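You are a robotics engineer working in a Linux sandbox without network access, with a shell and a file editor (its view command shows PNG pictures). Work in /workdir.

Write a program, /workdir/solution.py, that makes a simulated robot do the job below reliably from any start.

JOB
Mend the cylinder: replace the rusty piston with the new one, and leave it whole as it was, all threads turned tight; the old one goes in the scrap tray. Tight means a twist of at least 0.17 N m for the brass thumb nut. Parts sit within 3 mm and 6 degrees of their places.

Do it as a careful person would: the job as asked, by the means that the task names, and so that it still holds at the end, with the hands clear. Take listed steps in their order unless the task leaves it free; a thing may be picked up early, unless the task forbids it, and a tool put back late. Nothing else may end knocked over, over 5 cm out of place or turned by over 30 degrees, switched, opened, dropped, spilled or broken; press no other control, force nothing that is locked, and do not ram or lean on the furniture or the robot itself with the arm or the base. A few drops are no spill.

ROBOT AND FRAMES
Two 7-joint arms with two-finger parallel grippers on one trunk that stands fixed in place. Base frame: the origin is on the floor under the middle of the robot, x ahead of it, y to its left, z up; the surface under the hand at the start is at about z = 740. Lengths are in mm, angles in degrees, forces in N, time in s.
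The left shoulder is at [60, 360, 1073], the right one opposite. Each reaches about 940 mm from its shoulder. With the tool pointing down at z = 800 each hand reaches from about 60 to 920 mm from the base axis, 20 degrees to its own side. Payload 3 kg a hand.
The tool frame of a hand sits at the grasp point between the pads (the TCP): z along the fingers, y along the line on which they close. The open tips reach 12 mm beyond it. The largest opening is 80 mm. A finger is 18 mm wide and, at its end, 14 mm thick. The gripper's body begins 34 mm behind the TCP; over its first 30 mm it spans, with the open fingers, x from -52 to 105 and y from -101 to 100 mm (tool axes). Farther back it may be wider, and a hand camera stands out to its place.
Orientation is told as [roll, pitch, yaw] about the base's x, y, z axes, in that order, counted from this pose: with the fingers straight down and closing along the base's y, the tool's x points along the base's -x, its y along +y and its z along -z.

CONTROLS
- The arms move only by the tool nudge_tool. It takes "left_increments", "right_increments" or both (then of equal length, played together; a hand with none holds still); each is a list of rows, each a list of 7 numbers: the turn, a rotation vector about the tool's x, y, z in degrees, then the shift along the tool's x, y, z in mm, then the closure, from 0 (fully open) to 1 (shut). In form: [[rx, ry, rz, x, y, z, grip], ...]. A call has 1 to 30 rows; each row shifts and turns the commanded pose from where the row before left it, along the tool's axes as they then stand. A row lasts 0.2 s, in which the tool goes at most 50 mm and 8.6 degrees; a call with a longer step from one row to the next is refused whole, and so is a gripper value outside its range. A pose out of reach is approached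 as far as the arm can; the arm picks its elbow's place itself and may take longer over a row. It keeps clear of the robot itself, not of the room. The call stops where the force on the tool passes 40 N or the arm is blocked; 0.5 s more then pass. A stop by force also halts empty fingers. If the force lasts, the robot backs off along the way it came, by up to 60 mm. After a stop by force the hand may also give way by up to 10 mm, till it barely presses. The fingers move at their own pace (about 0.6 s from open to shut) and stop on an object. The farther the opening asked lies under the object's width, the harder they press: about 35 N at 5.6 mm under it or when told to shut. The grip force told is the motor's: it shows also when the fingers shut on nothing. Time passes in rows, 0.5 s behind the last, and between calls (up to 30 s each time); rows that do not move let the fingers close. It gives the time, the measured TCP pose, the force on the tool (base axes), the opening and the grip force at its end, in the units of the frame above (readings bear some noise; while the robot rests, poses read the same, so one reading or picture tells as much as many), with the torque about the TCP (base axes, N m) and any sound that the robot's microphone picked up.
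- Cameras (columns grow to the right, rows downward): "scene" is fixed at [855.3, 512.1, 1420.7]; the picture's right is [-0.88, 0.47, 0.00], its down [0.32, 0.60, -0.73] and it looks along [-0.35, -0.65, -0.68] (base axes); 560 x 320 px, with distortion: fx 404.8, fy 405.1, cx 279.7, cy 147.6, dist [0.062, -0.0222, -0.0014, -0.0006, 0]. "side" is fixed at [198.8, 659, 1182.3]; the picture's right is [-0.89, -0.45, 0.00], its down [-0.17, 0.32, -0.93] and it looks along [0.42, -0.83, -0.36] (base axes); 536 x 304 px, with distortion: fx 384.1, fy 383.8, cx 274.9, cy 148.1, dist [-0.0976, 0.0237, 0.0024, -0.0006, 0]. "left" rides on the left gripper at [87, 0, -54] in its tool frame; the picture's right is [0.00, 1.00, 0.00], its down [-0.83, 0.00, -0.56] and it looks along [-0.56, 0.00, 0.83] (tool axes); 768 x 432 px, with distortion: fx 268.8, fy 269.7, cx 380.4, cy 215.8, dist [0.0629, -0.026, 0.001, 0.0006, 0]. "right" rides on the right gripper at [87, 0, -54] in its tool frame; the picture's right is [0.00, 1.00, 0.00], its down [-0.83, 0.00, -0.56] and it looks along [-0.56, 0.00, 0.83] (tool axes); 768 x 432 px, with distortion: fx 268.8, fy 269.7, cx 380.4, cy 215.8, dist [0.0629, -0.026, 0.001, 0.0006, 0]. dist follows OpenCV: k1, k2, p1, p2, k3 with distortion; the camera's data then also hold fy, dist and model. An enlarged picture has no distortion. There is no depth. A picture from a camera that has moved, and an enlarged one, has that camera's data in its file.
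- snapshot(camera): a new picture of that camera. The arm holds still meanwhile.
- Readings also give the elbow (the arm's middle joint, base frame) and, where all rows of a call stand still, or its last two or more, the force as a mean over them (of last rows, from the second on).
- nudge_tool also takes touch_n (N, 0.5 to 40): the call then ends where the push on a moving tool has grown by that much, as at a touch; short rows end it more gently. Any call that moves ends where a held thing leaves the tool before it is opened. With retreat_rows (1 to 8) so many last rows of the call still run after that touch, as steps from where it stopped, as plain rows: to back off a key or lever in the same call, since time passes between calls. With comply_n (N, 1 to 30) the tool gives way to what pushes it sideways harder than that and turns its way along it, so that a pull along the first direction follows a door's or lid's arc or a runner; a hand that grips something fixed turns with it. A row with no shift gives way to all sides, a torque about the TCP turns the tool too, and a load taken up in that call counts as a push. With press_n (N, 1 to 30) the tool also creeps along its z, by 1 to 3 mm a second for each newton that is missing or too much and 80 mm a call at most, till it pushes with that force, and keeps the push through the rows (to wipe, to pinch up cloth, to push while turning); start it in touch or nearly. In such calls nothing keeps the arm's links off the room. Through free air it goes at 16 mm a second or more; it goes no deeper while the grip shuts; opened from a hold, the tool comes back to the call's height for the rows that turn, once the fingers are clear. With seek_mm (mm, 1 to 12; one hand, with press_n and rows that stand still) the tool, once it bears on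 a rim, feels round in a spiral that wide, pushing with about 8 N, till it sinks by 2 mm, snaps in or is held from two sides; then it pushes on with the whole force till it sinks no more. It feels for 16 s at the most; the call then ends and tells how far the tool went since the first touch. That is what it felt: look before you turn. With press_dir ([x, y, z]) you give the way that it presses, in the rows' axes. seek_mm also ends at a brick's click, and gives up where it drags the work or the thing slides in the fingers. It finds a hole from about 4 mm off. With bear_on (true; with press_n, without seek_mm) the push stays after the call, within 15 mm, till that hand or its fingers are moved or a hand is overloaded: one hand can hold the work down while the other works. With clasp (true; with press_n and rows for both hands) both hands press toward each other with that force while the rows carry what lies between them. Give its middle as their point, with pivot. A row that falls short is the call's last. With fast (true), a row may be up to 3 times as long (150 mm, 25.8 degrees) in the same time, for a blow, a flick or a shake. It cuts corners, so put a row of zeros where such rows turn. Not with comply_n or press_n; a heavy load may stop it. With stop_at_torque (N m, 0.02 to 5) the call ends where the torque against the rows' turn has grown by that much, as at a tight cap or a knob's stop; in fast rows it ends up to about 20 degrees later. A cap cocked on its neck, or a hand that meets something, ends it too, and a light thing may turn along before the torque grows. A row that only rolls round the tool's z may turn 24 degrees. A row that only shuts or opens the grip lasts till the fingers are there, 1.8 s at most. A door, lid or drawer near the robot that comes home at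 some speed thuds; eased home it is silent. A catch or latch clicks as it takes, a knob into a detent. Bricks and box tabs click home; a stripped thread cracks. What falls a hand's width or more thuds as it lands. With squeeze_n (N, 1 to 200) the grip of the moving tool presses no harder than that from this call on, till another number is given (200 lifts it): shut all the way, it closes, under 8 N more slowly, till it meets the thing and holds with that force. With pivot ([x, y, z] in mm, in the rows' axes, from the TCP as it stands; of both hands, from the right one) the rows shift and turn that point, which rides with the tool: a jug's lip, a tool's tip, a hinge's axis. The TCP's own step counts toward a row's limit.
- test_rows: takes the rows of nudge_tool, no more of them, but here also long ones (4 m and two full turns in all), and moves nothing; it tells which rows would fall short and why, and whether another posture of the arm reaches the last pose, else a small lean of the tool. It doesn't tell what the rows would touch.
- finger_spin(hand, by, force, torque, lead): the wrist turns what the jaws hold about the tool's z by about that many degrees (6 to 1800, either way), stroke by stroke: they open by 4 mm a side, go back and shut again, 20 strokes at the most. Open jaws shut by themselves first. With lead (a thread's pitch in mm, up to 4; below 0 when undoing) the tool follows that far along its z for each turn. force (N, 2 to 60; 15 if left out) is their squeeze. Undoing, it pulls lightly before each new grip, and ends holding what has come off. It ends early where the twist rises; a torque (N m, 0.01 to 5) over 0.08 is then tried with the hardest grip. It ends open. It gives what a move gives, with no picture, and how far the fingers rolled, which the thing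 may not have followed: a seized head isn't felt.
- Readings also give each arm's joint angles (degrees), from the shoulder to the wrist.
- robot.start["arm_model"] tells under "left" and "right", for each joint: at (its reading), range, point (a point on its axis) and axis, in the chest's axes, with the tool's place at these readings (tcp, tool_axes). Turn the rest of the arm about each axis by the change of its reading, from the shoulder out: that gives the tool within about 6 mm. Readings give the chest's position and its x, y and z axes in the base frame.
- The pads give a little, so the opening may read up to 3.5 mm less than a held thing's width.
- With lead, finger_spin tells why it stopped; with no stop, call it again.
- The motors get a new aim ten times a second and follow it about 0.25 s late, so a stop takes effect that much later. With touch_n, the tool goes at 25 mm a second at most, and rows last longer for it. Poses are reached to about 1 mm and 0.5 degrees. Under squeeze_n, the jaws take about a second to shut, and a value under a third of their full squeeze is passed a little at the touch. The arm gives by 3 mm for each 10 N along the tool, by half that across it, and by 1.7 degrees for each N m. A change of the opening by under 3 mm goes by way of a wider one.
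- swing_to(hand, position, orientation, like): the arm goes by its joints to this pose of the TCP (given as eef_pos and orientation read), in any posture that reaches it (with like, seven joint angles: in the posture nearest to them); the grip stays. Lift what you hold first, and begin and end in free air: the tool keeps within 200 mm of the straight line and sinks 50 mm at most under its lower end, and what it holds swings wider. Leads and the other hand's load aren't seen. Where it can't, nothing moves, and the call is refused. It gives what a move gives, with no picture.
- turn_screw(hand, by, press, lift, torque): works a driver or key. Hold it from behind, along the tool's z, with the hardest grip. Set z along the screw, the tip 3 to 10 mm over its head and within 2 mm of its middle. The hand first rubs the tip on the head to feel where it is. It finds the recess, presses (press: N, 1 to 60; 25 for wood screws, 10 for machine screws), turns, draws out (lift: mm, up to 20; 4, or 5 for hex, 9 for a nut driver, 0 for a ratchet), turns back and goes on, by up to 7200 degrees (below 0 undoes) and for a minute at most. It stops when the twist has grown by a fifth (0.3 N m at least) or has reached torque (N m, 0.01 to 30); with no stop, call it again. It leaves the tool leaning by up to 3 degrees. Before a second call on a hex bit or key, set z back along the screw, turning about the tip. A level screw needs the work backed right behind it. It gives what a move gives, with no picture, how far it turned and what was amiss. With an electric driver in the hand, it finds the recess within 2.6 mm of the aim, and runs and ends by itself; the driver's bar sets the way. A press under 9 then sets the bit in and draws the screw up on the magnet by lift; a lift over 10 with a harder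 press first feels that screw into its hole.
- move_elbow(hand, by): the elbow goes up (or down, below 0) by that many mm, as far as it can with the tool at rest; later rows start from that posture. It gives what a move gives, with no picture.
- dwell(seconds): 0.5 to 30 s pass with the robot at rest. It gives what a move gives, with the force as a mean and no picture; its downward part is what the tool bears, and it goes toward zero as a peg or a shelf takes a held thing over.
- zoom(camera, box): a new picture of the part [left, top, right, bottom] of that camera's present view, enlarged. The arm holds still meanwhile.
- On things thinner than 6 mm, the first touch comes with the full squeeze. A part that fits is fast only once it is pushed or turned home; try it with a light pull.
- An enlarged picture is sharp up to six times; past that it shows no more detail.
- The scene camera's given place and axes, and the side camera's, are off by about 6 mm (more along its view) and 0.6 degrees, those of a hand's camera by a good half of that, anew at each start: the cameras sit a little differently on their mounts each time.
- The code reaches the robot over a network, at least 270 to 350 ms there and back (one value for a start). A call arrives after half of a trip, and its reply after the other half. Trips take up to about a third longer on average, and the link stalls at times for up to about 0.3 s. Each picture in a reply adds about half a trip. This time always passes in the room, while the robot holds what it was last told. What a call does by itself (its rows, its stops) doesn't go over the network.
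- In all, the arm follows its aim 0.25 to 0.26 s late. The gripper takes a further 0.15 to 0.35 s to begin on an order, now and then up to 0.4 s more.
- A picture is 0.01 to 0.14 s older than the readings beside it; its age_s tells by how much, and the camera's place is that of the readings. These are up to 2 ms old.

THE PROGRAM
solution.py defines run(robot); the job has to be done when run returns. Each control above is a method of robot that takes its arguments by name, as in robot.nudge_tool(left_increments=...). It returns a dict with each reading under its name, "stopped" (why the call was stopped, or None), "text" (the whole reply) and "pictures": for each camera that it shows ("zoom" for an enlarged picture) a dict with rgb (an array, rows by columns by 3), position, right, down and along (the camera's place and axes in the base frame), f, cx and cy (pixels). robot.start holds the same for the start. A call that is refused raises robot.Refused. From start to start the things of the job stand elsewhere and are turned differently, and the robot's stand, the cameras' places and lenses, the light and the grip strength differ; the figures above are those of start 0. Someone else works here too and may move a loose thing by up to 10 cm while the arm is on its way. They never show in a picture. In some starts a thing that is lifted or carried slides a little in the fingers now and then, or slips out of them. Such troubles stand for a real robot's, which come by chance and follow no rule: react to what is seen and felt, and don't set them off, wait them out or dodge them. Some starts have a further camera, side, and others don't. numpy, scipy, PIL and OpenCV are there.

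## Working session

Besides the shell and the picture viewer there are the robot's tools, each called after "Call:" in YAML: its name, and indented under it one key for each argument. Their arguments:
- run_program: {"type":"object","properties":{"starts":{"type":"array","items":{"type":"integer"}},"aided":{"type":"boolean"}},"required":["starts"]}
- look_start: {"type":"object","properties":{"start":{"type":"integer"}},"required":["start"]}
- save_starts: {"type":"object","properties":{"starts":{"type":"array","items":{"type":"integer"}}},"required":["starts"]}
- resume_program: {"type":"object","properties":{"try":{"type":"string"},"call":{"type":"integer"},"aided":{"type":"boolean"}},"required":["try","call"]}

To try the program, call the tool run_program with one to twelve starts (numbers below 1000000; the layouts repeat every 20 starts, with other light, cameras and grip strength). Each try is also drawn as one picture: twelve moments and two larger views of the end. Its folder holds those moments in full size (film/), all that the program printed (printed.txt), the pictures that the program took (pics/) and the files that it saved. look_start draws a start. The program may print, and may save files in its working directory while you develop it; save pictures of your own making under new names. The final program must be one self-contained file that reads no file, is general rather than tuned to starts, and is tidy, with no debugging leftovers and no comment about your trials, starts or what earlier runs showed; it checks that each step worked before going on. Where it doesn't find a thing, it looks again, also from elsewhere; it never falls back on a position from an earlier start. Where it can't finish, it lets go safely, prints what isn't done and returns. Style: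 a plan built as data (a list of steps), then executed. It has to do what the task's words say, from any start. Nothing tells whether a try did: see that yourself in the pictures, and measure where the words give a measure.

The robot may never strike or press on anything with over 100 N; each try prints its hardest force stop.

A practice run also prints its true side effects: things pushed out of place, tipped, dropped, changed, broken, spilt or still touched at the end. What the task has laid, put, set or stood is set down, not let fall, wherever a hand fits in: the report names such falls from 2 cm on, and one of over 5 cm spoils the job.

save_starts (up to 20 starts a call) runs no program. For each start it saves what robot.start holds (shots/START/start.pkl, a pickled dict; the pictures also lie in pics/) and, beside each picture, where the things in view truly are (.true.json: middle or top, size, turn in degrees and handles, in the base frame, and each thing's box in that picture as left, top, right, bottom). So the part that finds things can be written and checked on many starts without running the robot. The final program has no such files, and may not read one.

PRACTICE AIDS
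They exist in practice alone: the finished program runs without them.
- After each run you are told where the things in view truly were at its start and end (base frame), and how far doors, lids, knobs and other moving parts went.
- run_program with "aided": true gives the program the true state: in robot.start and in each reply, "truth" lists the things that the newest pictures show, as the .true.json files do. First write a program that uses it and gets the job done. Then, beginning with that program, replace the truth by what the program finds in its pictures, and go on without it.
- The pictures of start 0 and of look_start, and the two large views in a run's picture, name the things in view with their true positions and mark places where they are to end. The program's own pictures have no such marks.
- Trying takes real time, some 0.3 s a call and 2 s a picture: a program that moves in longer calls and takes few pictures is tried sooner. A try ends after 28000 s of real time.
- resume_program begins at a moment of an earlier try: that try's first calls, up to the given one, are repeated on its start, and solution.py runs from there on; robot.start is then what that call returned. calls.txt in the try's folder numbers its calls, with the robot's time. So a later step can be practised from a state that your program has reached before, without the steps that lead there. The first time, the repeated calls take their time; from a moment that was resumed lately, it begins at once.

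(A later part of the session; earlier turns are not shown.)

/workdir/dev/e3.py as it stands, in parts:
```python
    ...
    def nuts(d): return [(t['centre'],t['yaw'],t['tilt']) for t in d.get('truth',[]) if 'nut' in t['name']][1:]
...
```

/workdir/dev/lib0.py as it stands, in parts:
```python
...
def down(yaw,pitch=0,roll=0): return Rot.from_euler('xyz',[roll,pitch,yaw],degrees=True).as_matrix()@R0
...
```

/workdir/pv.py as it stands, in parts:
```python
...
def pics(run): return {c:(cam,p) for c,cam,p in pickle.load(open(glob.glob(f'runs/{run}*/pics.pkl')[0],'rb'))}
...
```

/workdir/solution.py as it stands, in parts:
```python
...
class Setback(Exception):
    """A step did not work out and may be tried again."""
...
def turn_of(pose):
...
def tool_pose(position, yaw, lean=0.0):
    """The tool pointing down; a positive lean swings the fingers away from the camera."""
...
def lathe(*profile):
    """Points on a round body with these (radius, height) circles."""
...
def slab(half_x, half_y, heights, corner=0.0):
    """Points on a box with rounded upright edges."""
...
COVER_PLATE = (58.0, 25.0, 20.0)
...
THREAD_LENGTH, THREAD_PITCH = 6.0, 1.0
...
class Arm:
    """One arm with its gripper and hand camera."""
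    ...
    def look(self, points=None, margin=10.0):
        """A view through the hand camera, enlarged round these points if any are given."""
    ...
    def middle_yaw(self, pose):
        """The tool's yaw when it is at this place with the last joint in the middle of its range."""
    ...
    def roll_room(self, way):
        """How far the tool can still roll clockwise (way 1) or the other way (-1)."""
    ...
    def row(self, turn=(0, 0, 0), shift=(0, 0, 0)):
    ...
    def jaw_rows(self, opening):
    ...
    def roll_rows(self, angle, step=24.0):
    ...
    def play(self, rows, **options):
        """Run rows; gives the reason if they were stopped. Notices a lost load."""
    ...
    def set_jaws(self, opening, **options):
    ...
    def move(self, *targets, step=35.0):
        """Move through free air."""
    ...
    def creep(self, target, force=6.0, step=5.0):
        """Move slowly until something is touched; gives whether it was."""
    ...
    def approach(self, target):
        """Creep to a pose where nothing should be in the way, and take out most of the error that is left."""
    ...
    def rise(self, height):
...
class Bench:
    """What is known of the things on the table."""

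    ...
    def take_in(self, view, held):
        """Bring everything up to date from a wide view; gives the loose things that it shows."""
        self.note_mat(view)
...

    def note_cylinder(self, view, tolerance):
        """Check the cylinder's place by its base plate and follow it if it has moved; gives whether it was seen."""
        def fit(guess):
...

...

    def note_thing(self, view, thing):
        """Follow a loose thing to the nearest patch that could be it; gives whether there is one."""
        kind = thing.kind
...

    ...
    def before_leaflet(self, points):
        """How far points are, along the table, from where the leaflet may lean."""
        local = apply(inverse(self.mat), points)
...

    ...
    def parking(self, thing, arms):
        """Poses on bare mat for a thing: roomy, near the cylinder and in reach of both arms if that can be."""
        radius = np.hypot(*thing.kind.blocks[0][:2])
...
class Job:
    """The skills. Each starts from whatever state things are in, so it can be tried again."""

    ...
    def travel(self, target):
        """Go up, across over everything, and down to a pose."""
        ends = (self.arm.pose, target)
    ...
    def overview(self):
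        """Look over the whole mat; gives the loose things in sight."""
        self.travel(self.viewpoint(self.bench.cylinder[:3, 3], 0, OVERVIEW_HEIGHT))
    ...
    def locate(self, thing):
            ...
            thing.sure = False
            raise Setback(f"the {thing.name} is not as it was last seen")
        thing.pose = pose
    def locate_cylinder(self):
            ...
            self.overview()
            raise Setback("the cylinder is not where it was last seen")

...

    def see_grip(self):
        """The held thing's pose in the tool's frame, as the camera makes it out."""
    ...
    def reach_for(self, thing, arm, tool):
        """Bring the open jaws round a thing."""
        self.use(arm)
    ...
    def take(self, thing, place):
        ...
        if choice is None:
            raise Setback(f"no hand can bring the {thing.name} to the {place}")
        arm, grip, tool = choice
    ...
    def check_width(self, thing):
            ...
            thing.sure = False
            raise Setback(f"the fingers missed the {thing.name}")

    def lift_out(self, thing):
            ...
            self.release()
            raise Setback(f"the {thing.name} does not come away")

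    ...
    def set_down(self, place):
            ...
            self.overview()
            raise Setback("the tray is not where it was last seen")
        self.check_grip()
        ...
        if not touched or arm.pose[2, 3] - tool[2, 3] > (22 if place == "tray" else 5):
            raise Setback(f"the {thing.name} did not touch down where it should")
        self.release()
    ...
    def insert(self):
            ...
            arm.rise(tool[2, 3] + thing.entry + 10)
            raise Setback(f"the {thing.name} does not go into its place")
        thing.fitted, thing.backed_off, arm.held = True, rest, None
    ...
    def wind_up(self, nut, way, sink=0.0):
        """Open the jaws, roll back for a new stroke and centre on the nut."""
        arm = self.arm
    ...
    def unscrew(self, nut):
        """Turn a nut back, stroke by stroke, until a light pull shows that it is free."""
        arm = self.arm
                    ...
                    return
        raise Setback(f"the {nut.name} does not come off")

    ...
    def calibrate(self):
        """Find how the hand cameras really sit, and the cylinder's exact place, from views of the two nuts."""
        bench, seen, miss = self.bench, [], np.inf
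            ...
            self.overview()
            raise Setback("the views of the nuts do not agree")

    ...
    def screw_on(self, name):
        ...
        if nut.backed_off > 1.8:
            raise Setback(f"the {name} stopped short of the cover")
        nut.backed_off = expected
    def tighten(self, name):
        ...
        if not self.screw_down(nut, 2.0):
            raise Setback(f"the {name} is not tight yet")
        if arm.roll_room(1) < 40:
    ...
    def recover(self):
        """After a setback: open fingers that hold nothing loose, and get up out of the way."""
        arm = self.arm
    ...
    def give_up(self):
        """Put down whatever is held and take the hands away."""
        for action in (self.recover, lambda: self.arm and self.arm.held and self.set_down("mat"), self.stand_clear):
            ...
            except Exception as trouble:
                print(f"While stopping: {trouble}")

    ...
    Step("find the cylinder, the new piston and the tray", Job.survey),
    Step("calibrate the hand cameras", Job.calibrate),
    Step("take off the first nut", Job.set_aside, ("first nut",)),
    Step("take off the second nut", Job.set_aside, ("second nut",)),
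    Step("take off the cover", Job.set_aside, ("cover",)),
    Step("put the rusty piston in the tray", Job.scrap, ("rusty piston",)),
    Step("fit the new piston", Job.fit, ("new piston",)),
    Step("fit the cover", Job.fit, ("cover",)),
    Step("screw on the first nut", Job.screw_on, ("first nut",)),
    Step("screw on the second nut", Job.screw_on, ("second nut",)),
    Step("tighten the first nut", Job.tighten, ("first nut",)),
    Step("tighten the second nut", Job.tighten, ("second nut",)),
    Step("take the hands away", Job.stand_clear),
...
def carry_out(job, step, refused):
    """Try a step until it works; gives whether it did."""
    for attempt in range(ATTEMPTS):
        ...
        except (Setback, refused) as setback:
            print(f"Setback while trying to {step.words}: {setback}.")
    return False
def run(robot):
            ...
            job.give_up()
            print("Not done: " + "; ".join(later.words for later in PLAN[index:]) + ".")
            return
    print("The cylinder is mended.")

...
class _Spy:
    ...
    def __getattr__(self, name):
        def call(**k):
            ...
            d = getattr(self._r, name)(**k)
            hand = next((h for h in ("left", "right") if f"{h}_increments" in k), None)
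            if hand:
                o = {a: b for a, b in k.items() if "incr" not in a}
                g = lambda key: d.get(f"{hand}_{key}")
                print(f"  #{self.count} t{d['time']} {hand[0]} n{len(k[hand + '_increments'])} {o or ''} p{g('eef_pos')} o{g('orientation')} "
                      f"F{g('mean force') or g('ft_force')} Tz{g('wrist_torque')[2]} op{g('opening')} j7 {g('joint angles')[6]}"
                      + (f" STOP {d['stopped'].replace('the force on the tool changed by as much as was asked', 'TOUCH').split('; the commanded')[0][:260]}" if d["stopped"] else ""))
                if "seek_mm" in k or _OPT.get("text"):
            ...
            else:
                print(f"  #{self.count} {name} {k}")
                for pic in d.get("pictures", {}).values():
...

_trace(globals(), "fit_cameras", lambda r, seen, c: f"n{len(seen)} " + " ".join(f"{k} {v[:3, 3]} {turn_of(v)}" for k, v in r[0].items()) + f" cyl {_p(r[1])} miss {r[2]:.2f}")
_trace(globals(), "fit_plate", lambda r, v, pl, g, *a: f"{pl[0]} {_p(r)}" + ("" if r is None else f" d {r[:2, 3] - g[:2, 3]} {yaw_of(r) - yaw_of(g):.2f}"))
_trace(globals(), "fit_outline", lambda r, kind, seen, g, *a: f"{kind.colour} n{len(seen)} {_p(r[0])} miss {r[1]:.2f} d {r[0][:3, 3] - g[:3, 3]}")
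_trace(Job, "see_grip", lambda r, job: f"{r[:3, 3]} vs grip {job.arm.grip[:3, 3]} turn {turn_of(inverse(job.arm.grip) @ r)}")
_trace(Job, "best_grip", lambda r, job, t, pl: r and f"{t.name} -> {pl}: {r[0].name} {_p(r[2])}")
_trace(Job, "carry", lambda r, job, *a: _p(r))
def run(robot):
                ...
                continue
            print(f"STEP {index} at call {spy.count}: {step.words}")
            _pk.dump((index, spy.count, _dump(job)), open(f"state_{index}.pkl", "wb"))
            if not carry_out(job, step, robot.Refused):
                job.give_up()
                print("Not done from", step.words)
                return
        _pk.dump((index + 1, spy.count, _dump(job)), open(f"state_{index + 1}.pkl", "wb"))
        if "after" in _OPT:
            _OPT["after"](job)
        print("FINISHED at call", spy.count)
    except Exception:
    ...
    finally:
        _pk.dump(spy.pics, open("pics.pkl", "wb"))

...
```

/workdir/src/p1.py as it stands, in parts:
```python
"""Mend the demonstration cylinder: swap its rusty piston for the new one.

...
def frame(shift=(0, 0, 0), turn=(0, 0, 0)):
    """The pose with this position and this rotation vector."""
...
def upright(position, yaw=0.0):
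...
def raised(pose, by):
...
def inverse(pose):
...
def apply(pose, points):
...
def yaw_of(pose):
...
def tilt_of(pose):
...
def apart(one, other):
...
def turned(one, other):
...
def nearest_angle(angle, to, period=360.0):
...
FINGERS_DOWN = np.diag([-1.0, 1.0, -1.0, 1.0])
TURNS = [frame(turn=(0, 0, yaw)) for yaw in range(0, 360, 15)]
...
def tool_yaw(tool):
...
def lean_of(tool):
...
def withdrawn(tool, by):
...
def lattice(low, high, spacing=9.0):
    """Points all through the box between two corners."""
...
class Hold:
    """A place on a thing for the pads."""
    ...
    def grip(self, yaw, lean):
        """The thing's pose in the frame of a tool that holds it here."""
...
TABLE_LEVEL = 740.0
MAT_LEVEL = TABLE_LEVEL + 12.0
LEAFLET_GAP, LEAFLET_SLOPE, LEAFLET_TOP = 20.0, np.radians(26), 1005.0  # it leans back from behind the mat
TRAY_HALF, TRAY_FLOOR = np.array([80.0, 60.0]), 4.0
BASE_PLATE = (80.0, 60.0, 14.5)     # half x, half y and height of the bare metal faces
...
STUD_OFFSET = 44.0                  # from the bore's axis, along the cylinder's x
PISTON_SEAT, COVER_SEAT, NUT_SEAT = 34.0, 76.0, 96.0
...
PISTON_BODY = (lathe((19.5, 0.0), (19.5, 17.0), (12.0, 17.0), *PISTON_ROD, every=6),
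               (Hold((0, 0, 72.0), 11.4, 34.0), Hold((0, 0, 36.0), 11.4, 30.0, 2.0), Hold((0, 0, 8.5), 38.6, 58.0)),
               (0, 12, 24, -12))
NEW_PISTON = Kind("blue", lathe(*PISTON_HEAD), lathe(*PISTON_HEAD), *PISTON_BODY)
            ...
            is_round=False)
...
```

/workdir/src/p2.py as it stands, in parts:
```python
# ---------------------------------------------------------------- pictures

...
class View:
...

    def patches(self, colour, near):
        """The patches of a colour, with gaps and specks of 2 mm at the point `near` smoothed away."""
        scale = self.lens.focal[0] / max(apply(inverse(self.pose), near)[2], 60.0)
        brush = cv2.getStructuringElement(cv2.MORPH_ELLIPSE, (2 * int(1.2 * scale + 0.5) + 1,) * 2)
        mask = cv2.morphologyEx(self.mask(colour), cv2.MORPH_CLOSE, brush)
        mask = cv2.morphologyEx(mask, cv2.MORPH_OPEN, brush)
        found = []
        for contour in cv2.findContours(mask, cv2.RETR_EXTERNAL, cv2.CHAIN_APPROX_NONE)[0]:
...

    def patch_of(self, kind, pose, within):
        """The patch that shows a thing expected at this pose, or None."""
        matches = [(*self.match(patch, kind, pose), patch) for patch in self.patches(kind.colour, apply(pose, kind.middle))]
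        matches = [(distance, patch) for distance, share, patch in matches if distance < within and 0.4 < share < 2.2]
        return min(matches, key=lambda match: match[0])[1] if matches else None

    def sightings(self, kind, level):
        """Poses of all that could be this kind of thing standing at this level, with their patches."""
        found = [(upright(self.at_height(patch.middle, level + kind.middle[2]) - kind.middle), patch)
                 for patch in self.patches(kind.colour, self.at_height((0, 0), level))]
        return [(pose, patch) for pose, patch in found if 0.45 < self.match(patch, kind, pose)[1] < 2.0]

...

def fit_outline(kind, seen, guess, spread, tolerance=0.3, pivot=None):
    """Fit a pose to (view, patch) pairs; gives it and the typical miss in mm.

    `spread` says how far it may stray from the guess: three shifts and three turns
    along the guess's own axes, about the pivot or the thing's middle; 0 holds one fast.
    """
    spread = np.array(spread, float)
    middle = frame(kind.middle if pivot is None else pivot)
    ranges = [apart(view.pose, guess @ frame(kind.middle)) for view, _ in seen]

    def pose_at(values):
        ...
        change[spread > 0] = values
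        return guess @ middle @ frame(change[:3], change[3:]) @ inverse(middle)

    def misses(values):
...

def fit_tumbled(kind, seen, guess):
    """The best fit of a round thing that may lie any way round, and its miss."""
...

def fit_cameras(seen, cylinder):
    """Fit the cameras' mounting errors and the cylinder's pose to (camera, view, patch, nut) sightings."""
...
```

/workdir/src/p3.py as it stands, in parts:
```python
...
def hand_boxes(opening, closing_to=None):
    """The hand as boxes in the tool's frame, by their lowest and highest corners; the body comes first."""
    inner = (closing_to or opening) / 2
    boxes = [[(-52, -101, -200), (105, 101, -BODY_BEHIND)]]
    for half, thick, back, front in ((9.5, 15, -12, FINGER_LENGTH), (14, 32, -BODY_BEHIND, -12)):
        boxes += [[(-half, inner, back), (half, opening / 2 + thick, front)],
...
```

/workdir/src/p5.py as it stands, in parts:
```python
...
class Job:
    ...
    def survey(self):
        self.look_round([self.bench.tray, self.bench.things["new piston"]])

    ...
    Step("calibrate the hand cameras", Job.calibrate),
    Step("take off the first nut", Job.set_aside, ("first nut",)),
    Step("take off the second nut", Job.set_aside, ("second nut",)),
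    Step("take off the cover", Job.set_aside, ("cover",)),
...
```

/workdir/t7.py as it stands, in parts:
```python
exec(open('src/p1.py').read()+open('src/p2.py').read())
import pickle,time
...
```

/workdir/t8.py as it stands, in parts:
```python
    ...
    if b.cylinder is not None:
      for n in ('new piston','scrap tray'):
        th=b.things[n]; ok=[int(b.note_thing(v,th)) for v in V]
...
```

```bash
cd /workdir; python3 - <<'E'
import re
def sub(f,a,b):
    s=open(f).read(); assert s.count(a)==1,(f,a,s.count(a)); open(f,'w').write(s.replace(a,b))
sub('src/p3.py','''    """The hand as boxes in the tool's frame, by their lowest and highest corners; the body comes first."""
    inner = (closing_to or opening) / 2
    boxes = [[(-52, -101, -200), (105, 101, -BODY_BEHIND)]]
''','''    """Body, camera and fingers as boxes in the tool's frame, by their lowest and highest corners."""
    inner = (closing_to or opening) / 2
    boxes = [[(-52, -101, -150), (40, 101, -BODY_BEHIND)], [(40, -32, -120), (105, 32, -BODY_BEHIND)]]
''')
sub('src/p1.py','''               (Hold((0, 0, 72.0), 11.4, 34.0), Hold((0, 0, 36.0), 11.4, 30.0, 2.0), Hold((0, 0, 8.5), 38.6, 58.0)),
''','''               (Hold((0, 0, 72.0), 11.4, 34.0), Hold((0, 0, 33.0), 11.4, 30.0, 2.0),
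                *(Hold((0, 0, 8.5), 38.6, 58.0, short) for short in (1.0, 6.0))),
''')
f='src/p2.py'
sub(f,'''    def patches(self, colour, near):
        """The patches of a colour, with gaps and specks of 2 mm at the point `near` smoothed away."""
        scale = self.lens.focal[0] / max(apply(inverse(self.pose), near)[2], 60.0)
        brush = cv2.getStructuringElement(cv2.MORPH_ELLIPSE, (2 * int(1.2 * scale + 0.5) + 1,) * 2)
        mask = cv2.morphologyEx(self.mask(colour), cv2.MORPH_CLOSE, brush)
        mask = cv2.morphologyEx(mask, cv2.MORPH_OPEN, brush)
''','''    def patches(self, colour, near, but=()):
        """The patches of a colour, outside the outlines of the point sets `but`.

        Gaps and specks of 2 mm at the point `near` are smoothed away.
        """
        scale = self.lens.focal[0] / max(apply(inverse(self.pose), near)[2], 60.0)
        brush = cv2.getStructuringElement(cv2.MORPH_ELLIPSE, (2 * int(1.2 * scale + 0.5) + 1,) * 2)
        mask = self.mask(colour)
        for points in but:
            pixels = self.lens.pixels(apply(inverse(self.pose), points))
            cv2.fillConvexPoly(mask, cv2.convexHull(np.clip(pixels, -1e4, 1e4).round().astype(np.int32)), 0)
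        mask = cv2.morphologyEx(cv2.morphologyEx(mask, cv2.MORPH_CLOSE, brush), cv2.MORPH_OPEN, brush)
''')
sub(f,'''    def patch_of(self, kind, pose, within):
        """The patch that shows a thing expected at this pose, or None."""
        matches = [(*self.match(patch, kind, pose), patch) for patch in self.patches(kind.colour, apply(pose, kind.middle))]
''','''    def patch_of(self, kind, pose, within, but=()):
        """The patch that shows a thing expected at this pose, or None."""
        matches = [(*self.match(patch, kind, pose), patch)
                   for patch in self.patches(kind.colour, apply(pose, kind.middle), but)]
''')
sub(f,'''    def sightings(self, kind, level):
        """Poses of all that could be this kind of thing standing at this level, with their patches."""
        found = [(upright(self.at_height(patch.middle, level + kind.middle[2]) - kind.middle), patch)
                 for patch in self.patches(kind.colour, self.at_height((0, 0), level))]
''','''    def sightings(self, kind, but):
        """Poses of all that could be this kind of thing standing on the mat, with their patches."""
        found = [(upright(self.at_height(patch.middle, MAT_LEVEL + kind.middle[2]) - kind.middle), patch)
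                 for patch in self.patches(kind.colour, self.at_height((0, 0), MAT_LEVEL), but)]
''')
sub(f,'''def fit_outline(kind, seen, guess, spread, tolerance=0.3, pivot=None):
    """Fit a pose to (view, patch) pairs; gives it and the typical miss in mm.

    `spread` says how far it may stray from the guess: three shifts and three turns
    along the guess's own axes, about the pivot or the thing's middle; 0 holds one fast.
    """
    spread = np.array(spread, float)
    middle = frame(kind.middle if pivot is None else pivot)
''','''def fit_outline(kind, seen, guess, spread, tolerance=0.3, axes=None):
    """Fit a pose to (view, patch) pairs; gives it and the typical miss in mm.

    `spread` says how far it may stray from the guess: three shifts and three turns
    in the frame `axes`, else in the thing's own about its middle; 0 holds one fast.
    """
    spread = np.array(spread, float)
    axes = guess @ frame(kind.middle) if axes is None else axes
    within = inverse(axes) @ guess
''')
sub(f,'''        return guess @ middle @ frame(change[:3], change[3:]) @ inverse(middle)
''','''        return axes @ frame(change[:3], change[3:]) @ within
''')
E
cat > src/p4.py <<'E'
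# ---------------------------------------------------------------- the bench

CELL = 4.0
GRID_X, GRID_Y = np.arange(200, 1050, CELL), np.arange(-750, 750, CELL)
GRID = np.stack(np.meshgrid(GRID_X, GRID_Y, [MAT_LEVEL], indexing="ij"), axis=-1)[:, :, 0]


def columns(points):
    """Points with more below them, down to the table: what a hand meets on its way down."""
    return np.concatenate([points[points[:, 2] - drop > TABLE_LEVEL] - (0, 0, drop) for drop in range(0, 140, 20)])


class Bench:
    """What is known of the things on the table."""

    def __init__(self):
        self.nuts = [Thing(name, NUT, frame((side * STUD_OFFSET, 0, NUT_SEAT)), STUD_TOP - NUT_SEAT, True)
                     for name, side in (("first nut", -1), ("second nut", 1))]
        self.cover = Thing("cover", COVER, frame((0, 0, COVER_SEAT)), ROD_TOP - COVER_SEAT, True)
        self.tray = Thing("scrap tray", TRAY)
        self.things = {thing.name: thing for thing in (
            *self.nuts, self.cover, self.tray,
            Thing("rusty piston", RUSTY_PISTON, frame((0, 0, PISTON_SEAT)), BARREL_TOP - PISTON_SEAT, True),
            Thing("new piston", NEW_PISTON, frame((0, 0, PISTON_SEAT)), BARREL_TOP - PISTON_SEAT))}
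        self.cylinder = None
        self.mat_seen = np.zeros(GRID.shape[:2], np.uint8)
        self.mat, self.mat_half = None, None    # its x points away from the robot

    def pose_of(self, thing):
        return raised(self.cylinder @ thing.seat, thing.proud) if thing.fitted else thing.pose

    def others(self, thing):
        """The other things whose places are known, with their poses."""
        return [(other, self.pose_of(other)) for other in self.things.values()
                if other is not thing and self.pose_of(other) is not None]

    def look_alikes(self, thing):
        """The outlines of the other things of the same colour, a little widened."""
        return [apply(pose, 1.12 * (other.kind.hull - other.kind.middle) + other.kind.middle)
                for other, pose in self.others(thing)
                if other.kind.colour == thing.kind.colour and (other.fitted or other.sure)]

    def patch_of(self, view, thing, pose, within):
        return view.patch_of(thing.kind, pose, within, self.look_alikes(thing))

    def beyond_mat(self, points):
        return (abs(apply(inverse(self.mat), points)[..., :2]) - self.mat_half).max(-1)

    def in_tray(self, point, margin=0.0):
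        return bool(np.all(abs(apply(inverse(self.tray.pose), point)[:2]) < TRAY_HALF - margin))

    # ---- taking in views

    def take_in(self, view):
        """Bring everything up to date from a wide view; gives the loose things that it shows."""
        self.note_mat(view)
        self.note_cylinder(view, 4.0)
        if self.mat is None or self.cylinder is None:
            return []
        return [thing for thing in self.things.values() if not thing.fitted and self.note_thing(view, thing)]

    def note_mat(self, view):
        bare = view.sample(view.mask("mat"), GRID, 0.0) > 0.5
        self.mat_seen |= cv2.morphologyEx(bare.astype(np.uint8), cv2.MORPH_OPEN, np.ones((7, 7), np.uint8))
        count, labels, stats, _ = cv2.connectedComponentsWithStats(self.mat_seen)
        pieces = [i for i in range(1, count) if stats[i, cv2.CC_STAT_AREA] * CELL ** 2 > 10000]
        if pieces:
            points = GRID[np.isin(labels, pieces)][:, :2]
            middle, _, angle = cv2.minAreaRect(points.astype(np.float32))
            self.mat = upright((*middle, MAT_LEVEL), nearest_angle(angle, 0, 90))
            self.mat_half = abs((points - middle) @ self.mat[:2, :2]).max(0)

    def note_cylinder(self, view, tolerance):
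        """Check the cylinder's place by its base plate and follow it if it has moved; gives whether it was seen."""
        def fit(guess):
            cover = guess @ self.cover.seat if self.cover.fitted else self.cover.pose
            return fit_plate(view, BASE_PLATE, guess, apply(cover, COVER.skin))

        pose = None if self.cylinder is None else fit(self.cylinder)
        if pose is None:
            pose, score = search_plate(view, BASE_PLATE, MAT_LEVEL, GRID_X, GRID_Y)
            pose = fit(pose) if score > 0.5 else None
        if pose is None:
            return False
        if self.cylinder is None:
            self.cylinder = pose
        before = self.cylinder
        yaw = nearest_angle(yaw_of(pose), yaw_of(before), 180)
        moved = max(apart(upright(pose[:3, 3], yaw) @ nut.seat, before @ nut.seat) for nut in self.nuts)
        share = 0.0 if moved < tolerance else 0.5 if moved < 3 else 1.0
        self.cylinder = upright(before[:3, 3] + share * (pose - before)[:3, 3],
                                yaw_of(before) + share * (yaw - yaw_of(before)))
        return True

    def note_thing(self, view, thing):
        """Follow a loose thing to the nearest patch that could be it; gives whether there is one."""
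        kind, before = thing.kind, thing.pose
        if before is not None and self.patch_of(view, thing, before, 8.0):
            return True
        found = [(pose, patch) for pose, patch in view.sightings(kind, self.look_alikes(thing))
                 if self.beyond_mat(pose[:3, 3]) < 70]
        if kind is TRAY:
            fits = [fit_outline(kind, [(view, patch)], pose @ upright((0, 0, 0), yaw), (50, 50, 0, 0, 0, 90), 1.0)
                    for pose, patch in found for yaw in (0, 60, 120)]
            poses = [pose for pose, miss in sorted(fits, key=lambda fit: fit[1]) if miss < 8]
        elif before is None:
            poses = sorted((pose for pose, _ in found), key=lambda pose: self.beyond_mat(pose[:3, 3]))
        else:
            poses = [upright(pose[:3, 3], yaw_of(before)) for pose, _ in found if apart(pose, before) < 130]
            poses.sort(key=lambda pose: apart(pose, before))
        if poses:
            thing.pose, thing.sure = poses[0], kind is TRAY
        return bool(poses)

    def candidates(self, thing, views):
        """Points where the last view and an earlier one agree on a patch that could be the thing; likeliest first."""
        kind, points = thing.kind, []
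        *earlier, last = [[(view, patch) for patch in view.patches(kind.colour, view.at_height((0, 0), MAT_LEVEL),
                                                                   self.look_alikes(thing))] for view in views]
        for pair in product(sum(earlier, []), last):
            if apart(pair[0][0].pose, pair[1][0].pose) > 50:
                point = crossing(pair)
                matches = [view.match(patch, kind, frame(point - kind.middle)) for view, patch in pair]
                beyond = self.beyond_mat(point)
                if (all(distance < 3 + kind.middle[2] / 4 and 0.2 < share < 2.5 for distance, share in matches)
                        and beyond < 200 and TABLE_LEVEL - 10 < point[2] < MAT_LEVEL + (170 if beyond < 0 else 45)):
                    points.append(point)
        if thing.pose is None:
            return sorted(points, key=self.beyond_mat)
        return sorted(points, key=lambda point: np.linalg.norm((point - thing.pose[:3, 3])[:2]))

    def settle(self, thing, pose):
        """Record a measured pose, made exact where the thing stands level or sits on the cylinder."""
        offset = (inverse(self.cylinder @ thing.seat) @ pose)[:3, 3]
        thing.pose, thing.sure = pose, True
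        if tilt_of(pose) < 10 and np.hypot(*offset[:2]) < 4 and offset[2] < thing.entry:
            thing.fitted, thing.proud = True, max(offset[2], 0.0)
        elif tilt_of(pose) < 5:
            levels = (TABLE_LEVEL, MAT_LEVEL + TRAY_FLOOR * self.in_tray(pose[:3, 3]), MAT_LEVEL + BASE_PLATE[2])
            level = next((level for level in levels if abs(level - pose[2, 3]) < 1.7), pose[2, 3])
            thing.pose = upright((*pose[:2, 3], level), yaw_of(pose))

    def stands_on_mat(self, thing):
        return not thing.fitted and thing.sure and tilt_of(thing.pose) < 0.1 and abs(thing.pose[2, 3] - MAT_LEVEL) < 0.1

    # ---- room for the hand

    def before_leaflet(self, points):
        """How far points are, along the table, from where the leaflet may lean."""
        local = apply(inverse(self.mat), points)
        return self.mat_half[0] + LEAFLET_GAP + (points[..., 2] - TABLE_LEVEL) * np.tan(LEAFLET_SLOPE) - local[..., 0]

    def free_height(self, pose, depth):
        """The height from which a hand that hangs this deep under its TCP can go and turn anywhere near a place."""
        over_cylinder = MAT_LEVEL + ROD_TOP + 18 + depth
        gap = self.before_leaflet(np.array([*pose[:2, 3], over_cylinder + BODY_BEHIND])) - HAND_RADIUS - 10
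        return over_cylinder + np.clip(-gap / np.tan(LEAFLET_SLOPE), 0, max(0, LEAFLET_TOP - over_cylinder - 15))

    def obstacles(self, but):
        """Points on the cylinder and on all things but one."""
        return np.concatenate([apply(self.cylinder, CYLINDER_SKIN),
                               *(apply(pose, other.kind.skin) for other, pose in self.others(but))])

    def clearance(self, tool, load, obstacles):
        """The gap between the open hand and the obstacles or the leaflet; 0 if it would meet the table or its load."""
        boxes, skin = hand_boxes(load.hold.opening), apply(tool @ load.grip, load.thing.kind.skin)
        corners = apply(tool, corners_of(boxes))
        levels = np.where(self.beyond_mat(corners).min(1) < 6, MAT_LEVEL, TABLE_LEVEL)
        if (corners[..., 2].min(1) - levels).min() < 2 or gap_to(boxes, apply(inverse(tool), columns(skin))) < 2:
            return 0.0
        leaflet_back = max(0.0, -self.before_leaflet(skin).min() - LEAFLET_GAP)     # where the thing itself shows room
        return min(gap_to(boxes, apply(inverse(tool), obstacles)), self.before_leaflet(corners).min() + leaflet_back)

    def parking(self, thing, arms):
        """Poses on bare mat for a thing: roomy, near the cylinder and in reach of both arms if that can be."""
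        radius = np.hypot(*thing.kind.skin[:, :2].T).max()
        spots = GRID[::5, ::5].reshape(-1, 3)
        room = np.minimum(CELL * cv2.distanceTransform(self.mat_seen, cv2.DIST_L2, 5)[::5, ::5].ravel(),
                          KDTree(self.obstacles(thing)[:, :2]).query(spots[:, :2])[0])
        spots, room = spots[room > radius + 8], room[room > radius + 8]
        far = np.max([np.linalg.norm((spots - arm.shoulder)[:, :2], axis=1) for arm in arms], axis=0)
        score = (abs(np.linalg.norm(spots - self.cylinder[:3, 3], axis=1) - 180)
                 + 3 * np.maximum(0, radius + 45 - room) + 0.7 * np.maximum(0, far - 740))
        return [upright(spot) for spot in spots[np.argsort(score)[:40]]]


# ---------------------------------------------------------------- choosing hand, grip and place

HOVER = 55.0        # over a thing, for a last look at it
MOST_LEAN = 48.0
MEETING_HEIGHT = 1050.0


def cheapest(options, work_out):
    """The best (cost, result) from (cost, option) pairs, where work_out(option) gives a further cost and a result."""
    best = (np.inf, None)
    for cost, option in sorted(options, key=lambda pair: pair[0]):
        if cost >= best[0]:
            break
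        more, result = work_out(option)
        if cost + more < best[0]:
            best = (cost + more, result)
    return best


def ways_to_hold(thing, holds, leans, exact=False):
    """(cost, load) pairs, with the earlier holds the cheaper."""
    return [(0.5 * rank, Load(thing, hold, hold.grip(yaw, lean), exact))
            for (rank, hold), lean, yaw in product(enumerate(holds), leans, (0,) if thing.kind.is_round else (0, 180))]


class Planner:
    """Works out, for the bench as it is now, how a thing gets to a place."""

    def __init__(self, bench, arms, thing, tried):
        self.bench, self.arms, self.thing = bench, arms, thing
        self.tried = tried      # (arm, tool pose) pairs that did not work out
        self.obstacles = columns(bench.obstacles(thing))
        self.spots = bench.parking(thing, arms)

    def goals(self, place):
        if place == "cylinder":
            return [self.bench.cylinder @ self.thing.seat]
        if place == "tray":
            floor = raised(self.bench.tray.pose, TRAY_FLOOR)
            return [floor] + [floor @ frame((-45 * side, 0, 19.5), (0, 90 * side, 0)) for side in (1, -1)]
        return self.spots

    def best_tool(self, arm, load, poses, any_turn, wound=False):
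        """The cost of the best tool pose that has the load at one of these poses, and that tool pose."""
        def crowding(tool):
            room = self.bench.clearance(tool, load, self.obstacles) if arm.overreach(raised(tool, 2 * HOVER)) < 0 else 0
            again = sum(other is arm and apart(tool, pose) < 15 and turned(tool, pose) < 25 for other, pose in self.tried)
            return max(0, 25 - room) / 12 + 1.5 * again if room > 1 else np.inf, tool

        grips = [turn @ inverse(load.grip) for turn in (TURNS if any_turn else TURNS[:1])]
        tools = [(rank, pose @ grip) for (rank, pose), grip in product(enumerate(poses), grips)]
        return cheapest([(0.05 * rank + lean_of(tool) / 10 + arm.strain(tool, wound), tool)
                         for rank, tool in tools if lean_of(tool) < MOST_LEAN], crowding)

    def delivery(self, arm, load, place):
        """The cost of bringing a load to a place, and the tool's pose there."""
        kind = self.thing.kind
        if place == "other hand":
            return self.meeting(arm, load)
        if place == "cylinder" and not load.exact:
            return np.inf, None
        return self.best_tool(arm, load, self.goals(place), kind.is_round or place == "mat",
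                              wound=kind is NUT and place == "cylinder")

    def meeting(self, giver, load):
        """The cost of passing a load on so that it can be stood on the mat; both tool poses and the new load."""
        kind, options = self.thing.kind, []
        taker = next(arm for arm in self.arms if arm is not giver)
        skin = np.concatenate([lattice(*box, 14.0) for box in hand_boxes(load.hold.opening, load.hold.width)])
        spot = raised(self.spots[0], MEETING_HEIGHT - MAT_LEVEL)
        for (cost, taken), turn in product(ways_to_hold(self.thing, kind.holds, kind.leans),
                                           TURNS if kind.is_round else TURNS[:1]):
            across = load.grip @ turn @ inverse(taken.grip)     # the taker's tool in the giver's frame
            leaning = spot @ frame(turn=(giver.side * tilt_of(across) / 2, 0, 0))
            for tool in (leaning @ roll @ FINGERS_DOWN for roll in TURNS if tilt_of(across) > 60):
                skew = np.linalg.norm(tool[:3, :3] @ across[:3, 2] - tool[:3, 2] * (1, -1, 1))
                if skew < 0.3:
                    options.append((cost + 3 * skew + giver.strain(tool) + taker.strain(tool @ across),
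                                    (tool, tool @ across, taken)))

        def crowding(option):
            tool, other, taken = option
            points = apply(inverse(other) @ tool, skin)
            room = min(gap_to(hand_boxes(taken.hold.opening, taken.hold.width), points + (0, 0, back))
                       for back in (0, 20, 40))
            if room < 2:
                return np.inf, None
            return max(0, 20 - room) / 8 + self.delivery(taker, taken, "mat")[0], option
        return cheapest(options, crowding)

    def pick(self, place, at_work):
        """The arm, load and tool pose with which the thing is best started on its way to a place, or None."""
        thing, kind, pose = self.thing, self.thing.kind, self.bench.pose_of(self.thing)
        plain = ways_to_hold(thing, kind.holds[:1], kind.leans, exact=True) if tilt_of(pose) < 0.1 else []
        if thing.fitted and kind is NUT:
            pose = raised(pose, THREAD_LENGTH - thing.proud)
        loose = [] if thing.fitted else ways_to_hold(thing, kind.holds, range(-180, 180, 10))
        for ways, to in ((plain, place), (plain, "mat"), (loose, place), (loose, "mat"), (loose, "other hand")):
            options = []
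            for arm, (cost, load) in product(self.arms, ways):
                taking, tool = self.best_tool(arm, load, [pose], kind.is_round)
                options.append((cost + taking + (arm is not at_work), (arm, load, tool)))
            _, choice = cheapest(options, lambda option: (self.delivery(*option[:2], to)[0], option))
            if choice:
                return choice
        return None


E
```

```text
(no output)
```

```bash
cd /workdir; for r in runs/011*; do echo $r; awk '/^STEP/{s=$2; printf "\n  S%s:",s} /torque grew/{f=1; match($0,/Tz[-0-9.]+/); tz=substr($0,RSTART,RLENGTH)} /TURNED/{printf " %d%s",$2,(f?"*"tz:""); f=0}' $r/printed.txt | grep -E "S(8|9|10|11):."; done | cut -c1-200 | head -60
```

```text
runs/011_start24
  S8: 288 288 287 288 288 289 286
  S9: 288 287 288 289 288 288 285
  S10: 237*Tz-0.09 5*Tz-0.04
  S11: 91*Tz-0.05 39 11*Tz-0.06 17*Tz-0.08
runs/011_start25
runs/011_start26
  S8: 287 288 289 287 289 289 283
runs/011_start27
  S8: 287 289 289 289 288 288 283
  S9: 288 288 289 288 290 289 281
runs/011_start28
  S8: 287 288 287 288 289 288 284
  S9: 288 289 289 289 288 287 282
  S10: 211*Tz0.02 9*Tz-0.07
  S11: 104*Tz-0.08 39 0*Tz0.15 21*Tz0.02
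runs/011_start29
  S8: 288 288 289 289 287 289 284
  S9: 288 288 289 288 288 288 284
  S10: 206*Tz-0.12 8*Tz-0.06
  S11: 92*Tz-0.05 39 1*Tz-0.05 22*Tz-0.21
runs/011_start30
  S8: 288 288 288 288 289 289 283
runs/011_start31
  S8: 287 288 289 288 289 289 283
  S9: 287 288 288 288 289 289 284
  S10: 201*Tz-0.07 6*Tz-0.03
  S11: 100*Tz-0.14 39 1*Tz0.0 11*Tz-0.11
runs/011_start32
runs/011_start33
  S8: 288 288 289 288 289 288 283
  S9: 287 287 289 289 289 289 284
  S10: 231*Tz-0.05 7*Tz-0.1
  S11: 92*Tz-0.07 39 11*Tz-0.07 2*Tz-0.08
runs/011_start34
  S8: 287 288 289 289 289 289 282
  S9: 288 287 287 288 288 287 287
  S10: 221*Tz-0.02 9*Tz-0.11
  S11: 117*Tz-0.07 39 7*Tz0.0 7*Tz-0.16
runs/011_start36
  S8: 288 288 289 288 288 288 284
  S9: 286 287 288 289 289 287 287
  S10: 216*Tz-0.08 12*Tz-0.02
  S11: 108*Tz-0.03 39 1*Tz-0.07 8*Tz-0.13
```

```bash
cd /workdir; cat > src/p5.py <<'E'
# ---------------------------------------------------------------- the work

LOOKOUTS = ((420, 0, 1100), (420, 260, 1080), (420, -260, 1080), (560, 120, 1030), (560, -140, 1030), (300, 0, 1100))
CALIBRATION_VIEWS = ((0, 1000, 0), (0, 940, 110), (-65, 915, 0), (65, 915, 0), (0, 940, -110))  # turn, height, aside
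TURNING_SQUEEZE, FULL_SQUEEZE = 25.0, 200.0
SNUG_TWIST, TIGHT_TWIST = 0.15, 0.27
OVER_BUSH = MAT_LEVEL + 115.5   # the lowest TCP at which fingers that turn a nut pass over the cover's bush
SHORT_OF_SEAT = 50.0            # by this angle a nut is left until its fellow is down too
MOST_STROKES = 16


class Job:
    """The skills. Each starts from whatever state things are in, so it can be tried again."""

    def __init__(self, robot):
        self.arms = [Arm(robot, name) for name in ("left", "right")]
        self.arm = None     # the one at work; the other rests out of its way
        self.bench = Bench()
        self.tried = []     # the arms and tool poses that the present step has tried

    @property
    def load(self):
        return self.arm.load if self.arm else None

    def planner(self, thing):
        return Planner(self.bench, self.arms, thing, self.tried)

    # ---- getting about

    def use(self, arm):
        for other in self.arms:
            if other is not arm:
                other.go_to_rest()
        self.arm = arm

    def use_nearest(self, point):
        """Keep the arm at work if it has a load or reaches a point with ease, else take the nearer one."""
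        tool = tool_pose(point, 0)
        if not self.load and (self.arm is None or self.arm.overreach(tool) > -30):
            self.use(min(self.arms, key=lambda arm: arm.overreach(tool)))

    def free_height(self, tool):
        points = corners_of(hand_boxes(self.arm.opening)).reshape(-1, 3)
        if self.load:
            points = np.r_[points, apply(self.load.grip, self.load.thing.kind.skin)]
        return self.bench.free_height(tool, -(points @ tool[2, :3]).min())

    def travel(self, target):
        """Go up, across over everything, and down to a pose."""
        ends = (self.arm.pose, target)
        height = max(map(self.free_height, ends))
        self.arm.move(*[raised(pose, height - pose[2, 3]) for pose in ends if pose[2, 3] < height - 2], target)

    def go_to_see(self, point, turn, height, aside=0.0):
        """Go where the camera looks at a point, or as near to there as the arm reaches."""
        arm = self.arm
        tool = tool_pose((0, 0, height), arm.bearing(point) + turn)
        for _ in range(2):
            camera = tool @ arm.mount
            aim = camera[:3, 3] + camera[:3, 2] * (point[2] - camera[2, 3]) / camera[2, 2]
            tool[:2, 3] += (point - aim + aside * tool[:3, 1])[:2]
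            tool[2, 3] = max(height, self.free_height(tool))
        while arm.overreach(tool) > 0:
            tool[:2, 3] += 0.01 * (arm.shoulder - tool[:3, 3])[:2]
        self.travel(tool)

    # ---- looking

    def wide_views(self, near=None):
        """Views from one place after another, first round a pose if one is given."""
        for turn in (-40, 40, 0) if near is not None else ():
            point = np.array([*near[:2, 3], MAT_LEVEL])
            self.use_nearest(point)
            self.go_to_see(point, turn, OVER_THINGS)
            yield self.arm.look()
        for position in LOOKOUTS:
            self.use_nearest(position)
            self.arm.rise(OVER_THINGS)
            self.arm.move(tool_pose(position, 0))
            yield self.arm.look()

    def survey(self):
        """Look round until the cylinder and the tray have been seen."""
        if not any(self.bench.tray in self.bench.take_in(view) for view in self.wide_views()):
            raise Setback("the cylinder and the tray are not both in sight")

    def overview(self):
        """Look over the whole mat; gives the loose things in sight."""
        self.go_to_see(self.bench.cylinder[:3, 3], 0, OVER_THINGS)
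        return self.bench.take_in(self.arm.look())

    def find(self, thing):
        """Search for a loose thing and measure how it stands or lies."""
        views, ruled_out = [], []
        for view in self.wide_views(thing.pose):
            views.append(view)
            for point in self.bench.candidates(thing, views):
                if all(np.linalg.norm(point - other) > 20 for other in ruled_out):
                    pose = self.examine(thing, point)
                    if pose is not None:
                        return self.bench.settle(thing, pose)
                    ruled_out.append(point)
        raise Setback(f"the {thing.name} is nowhere to be seen")

    def examine(self, thing, point):
        """The thing's pose from three close views of a point; None if it is not there."""
        kind, seen = thing.kind, []
        radius = np.linalg.norm(kind.skin - kind.middle, axis=1).max()
        self.use_nearest(point)
        for turn in (-50, 0, 50):
            self.go_to_see(point, turn, point[2] + 120)
            view = self.arm.look(point + lathe((0.8 * radius, 0)), 22.0)
            patch = self.bench.patch_of(view, thing, frame(point - kind.middle), 20.0)
            seen += [(view, patch)] * (patch is not None)
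        return measure(kind, seen, thing.pose) if len(seen) >= 2 else None

    def locate(self, thing):
        """From just over a thing's place, make sure that it is there and measure it once more."""
        bench, kind = self.bench, thing.kind
        if thing.fitted:
            return self.locate_cylinder()
        view = self.arm.look(apply(thing.pose, kind.skin if kind is COVER else kind.hull), 18.0)
        patch = bench.patch_of(view, thing, thing.pose, 12.0)
        pose, miss = (fit_outline(kind, [(view, patch)], thing.pose, (20, 20, 0, 0, 0, 0), axes=np.eye(4))
                      if patch else (None, np.inf))
        if miss > (0.7 if tilt_of(thing.pose) < 0.1 else 1.5):
            thing.sure = False
            raise Setback(f"the {thing.name} is not as it was last seen")
        plate = fit_plate(view, COVER_PLATE, pose) if kind is COVER and bench.stands_on_mat(thing) else None
        thing.pose = pose if plate is None else upright(pose[:3, 3], yaw_of(plate))

    def locate_cylinder(self):
        """Make sure of the cylinder's place by its base plate, or else by the bush of the cover on it."""
        bench, before, cover = self.bench, self.bench.cylinder, self.bench.cover
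        view = self.arm.look(apply(before, slab(*BASE_PLATE[:2], (BASE_PLATE[2], ROD_TOP - 30))), 12.0)
        seen = bench.note_cylinder(view, 1.0) or cover.fitted and bench.patch_of(view, cover, bench.pose_of(cover), 2.5)
        if not seen or apart(before, bench.cylinder) > 10:
            raise Setback("the cylinder is not where it was last seen")

    def see_grip(self):
        """The load's pose in the tool's frame, as the camera makes it out."""
        arm, load, kind = self.arm, self.load, self.load.thing.kind
        view = arm.look(apply(arm.pose @ load.seen, kind.hull), 18.0)
        tool = view.given @ inverse(arm.mount)
        patch = self.bench.patch_of(view, load.thing, tool @ load.seen, 30.0)
        for spread in ((0.5, 0.5, 2, 0, 1.5, 0), (3, 0.5, 10, 0, 20, 0)) if patch else ():
            pose, miss = fit_outline(kind, [(view, patch)], tool @ load.seen, spread, axes=tool)
            if miss < 0.5:
                return inverse(tool) @ pose
        load.exact = False
        raise Setback(f"the {load.thing.name} does not sit in the fingers as it should")

    def check_grip(self):
        """Allow for it if the load has slid in the fingers."""
        load = self.load
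        if not load.exact or load.thing.kind is RUSTY_PISTON:
            return
        seen = self.see_grip()
        slide = inverse(load.seen) @ seen
        before, now = (apply(inverse(self.arm.mount) @ grip, load.thing.kind.middle) for grip in (load.seen, seen))
        if np.linalg.norm(np.cross(before, now)) / np.linalg.norm(now) < 0.7 and turned(load.seen, seen) < 3:
            return
        load.exact = apart(load.seen, seen) < 8 and turned(load.seen, seen) < 8
        load.grip, load.seen = load.grip @ slide, seen
        if not load.exact:
            raise Setback(f"the {load.thing.name} slid in the fingers")

    # ---- handling

    def take(self, thing, place):
        """Get a thing into a hand that can bring it to a place, by way of the mat if need be."""
        for _ in range(3):
            in_sight = self.overview()
            if not self.load:
                if not thing.fitted and not (thing.sure and thing in in_sight):
                    self.find(thing)
                self.pick_up(thing, place)
            planner = self.planner(thing)
            if planner.delivery(self.arm, self.load, place)[1] is not None:
                return
            if planner.delivery(self.arm, self.load, "mat")[1] is None:
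                self.hand_over()
            if place == "mat":
                return
            self.set_down("mat")
        raise Setback(f"no hand can bring the {thing.name} to the {place}")

    def reach_for(self, thing, hold, tool):
        """Bring the open jaws round a thing."""
        arm, before = self.arm, self.bench.pose_of(thing)
        self.tried.append((arm, tool))
        if abs(arm.opening - hold.opening) > 1.5:
            arm.set_jaws(hold.opening)
        self.travel(raised(tool, HOVER))
        self.locate(thing)
        arm.approach(self.bench.pose_of(thing) @ inverse(before) @ tool)

    def pick_up(self, thing, place):
        choice = self.planner(thing).pick(place, self.arm)
        if choice is None:
            thing.sure = False
            raise Setback(f"no hand can get at the {thing.name}")
        arm, load, tool = choice
        self.use(arm)
        self.reach_for(thing, load.hold, tool)
        if thing.fitted and thing.kind is NUT:
            self.unscrew(thing)
        else:
            arm.set_jaws(0, squeeze_n=FULL_SQUEEZE)
            self.check_width(thing, load.hold)
            load.grip[[0, 2], 3] = (inverse(arm.pose) @ self.bench.pose_of(thing))[[0, 2], 3]
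        was_fitted = thing.fitted
        arm.load, load.seen = load, load.grip
        thing.pose, thing.fitted, thing.sure = arm.pose @ load.grip, False, True
        if arm.creep(raised(arm.pose, thing.entry + 6 - thing.proud if was_fitted else 6.0), 9.0, 3.0):
            arm.play([arm.row()])
            self.let_go()
            thing.fitted, thing.sure = was_fitted, False
            raise Setback(f"the {thing.name} does not come away")
        thing.proud = 0.0
        if load.exact and thing.kind is not RUSTY_PISTON:
            load.seen = self.see_grip()

    def check_width(self, thing, hold):
        if abs(self.arm.opening - hold.width) > 2.5:
            thing.sure = False
            raise Setback(f"the fingers missed the {thing.name}")

    def let_go(self):
        load, self.arm.load = self.load, None
        self.arm.set_jaws(load.hold.opening)

    def hand_over(self):
        """Pass the load to the other hand, in a grip with which it can be stood on the mat."""
        giver, load = self.arm, self.load
        _, meeting = self.planner(load.thing).meeting(giver, load)
        if meeting is None:
            raise Setback(f"the hands cannot pass on the {load.thing.name}")
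        tool, other, taken = meeting
        taker = next(arm for arm in self.arms if arm is not giver)
        outposts = {arm: frame((0, -60 * arm.side, 0)) @ withdrawn(pose, 170) for arm, pose in ((giver, tool), (taker, other))}
        standing = {arm: tool_pose(pose[:3, 3], tool_yaw(pose)) for arm, pose in outposts.items()}
        self.travel(standing[giver])
        try:
            taker.set_jaws(taken.hold.opening)
            taker.move(standing[taker], outposts[taker])
            giver.move(outposts[giver], tool)
            other = giver.pose @ inverse(tool) @ other
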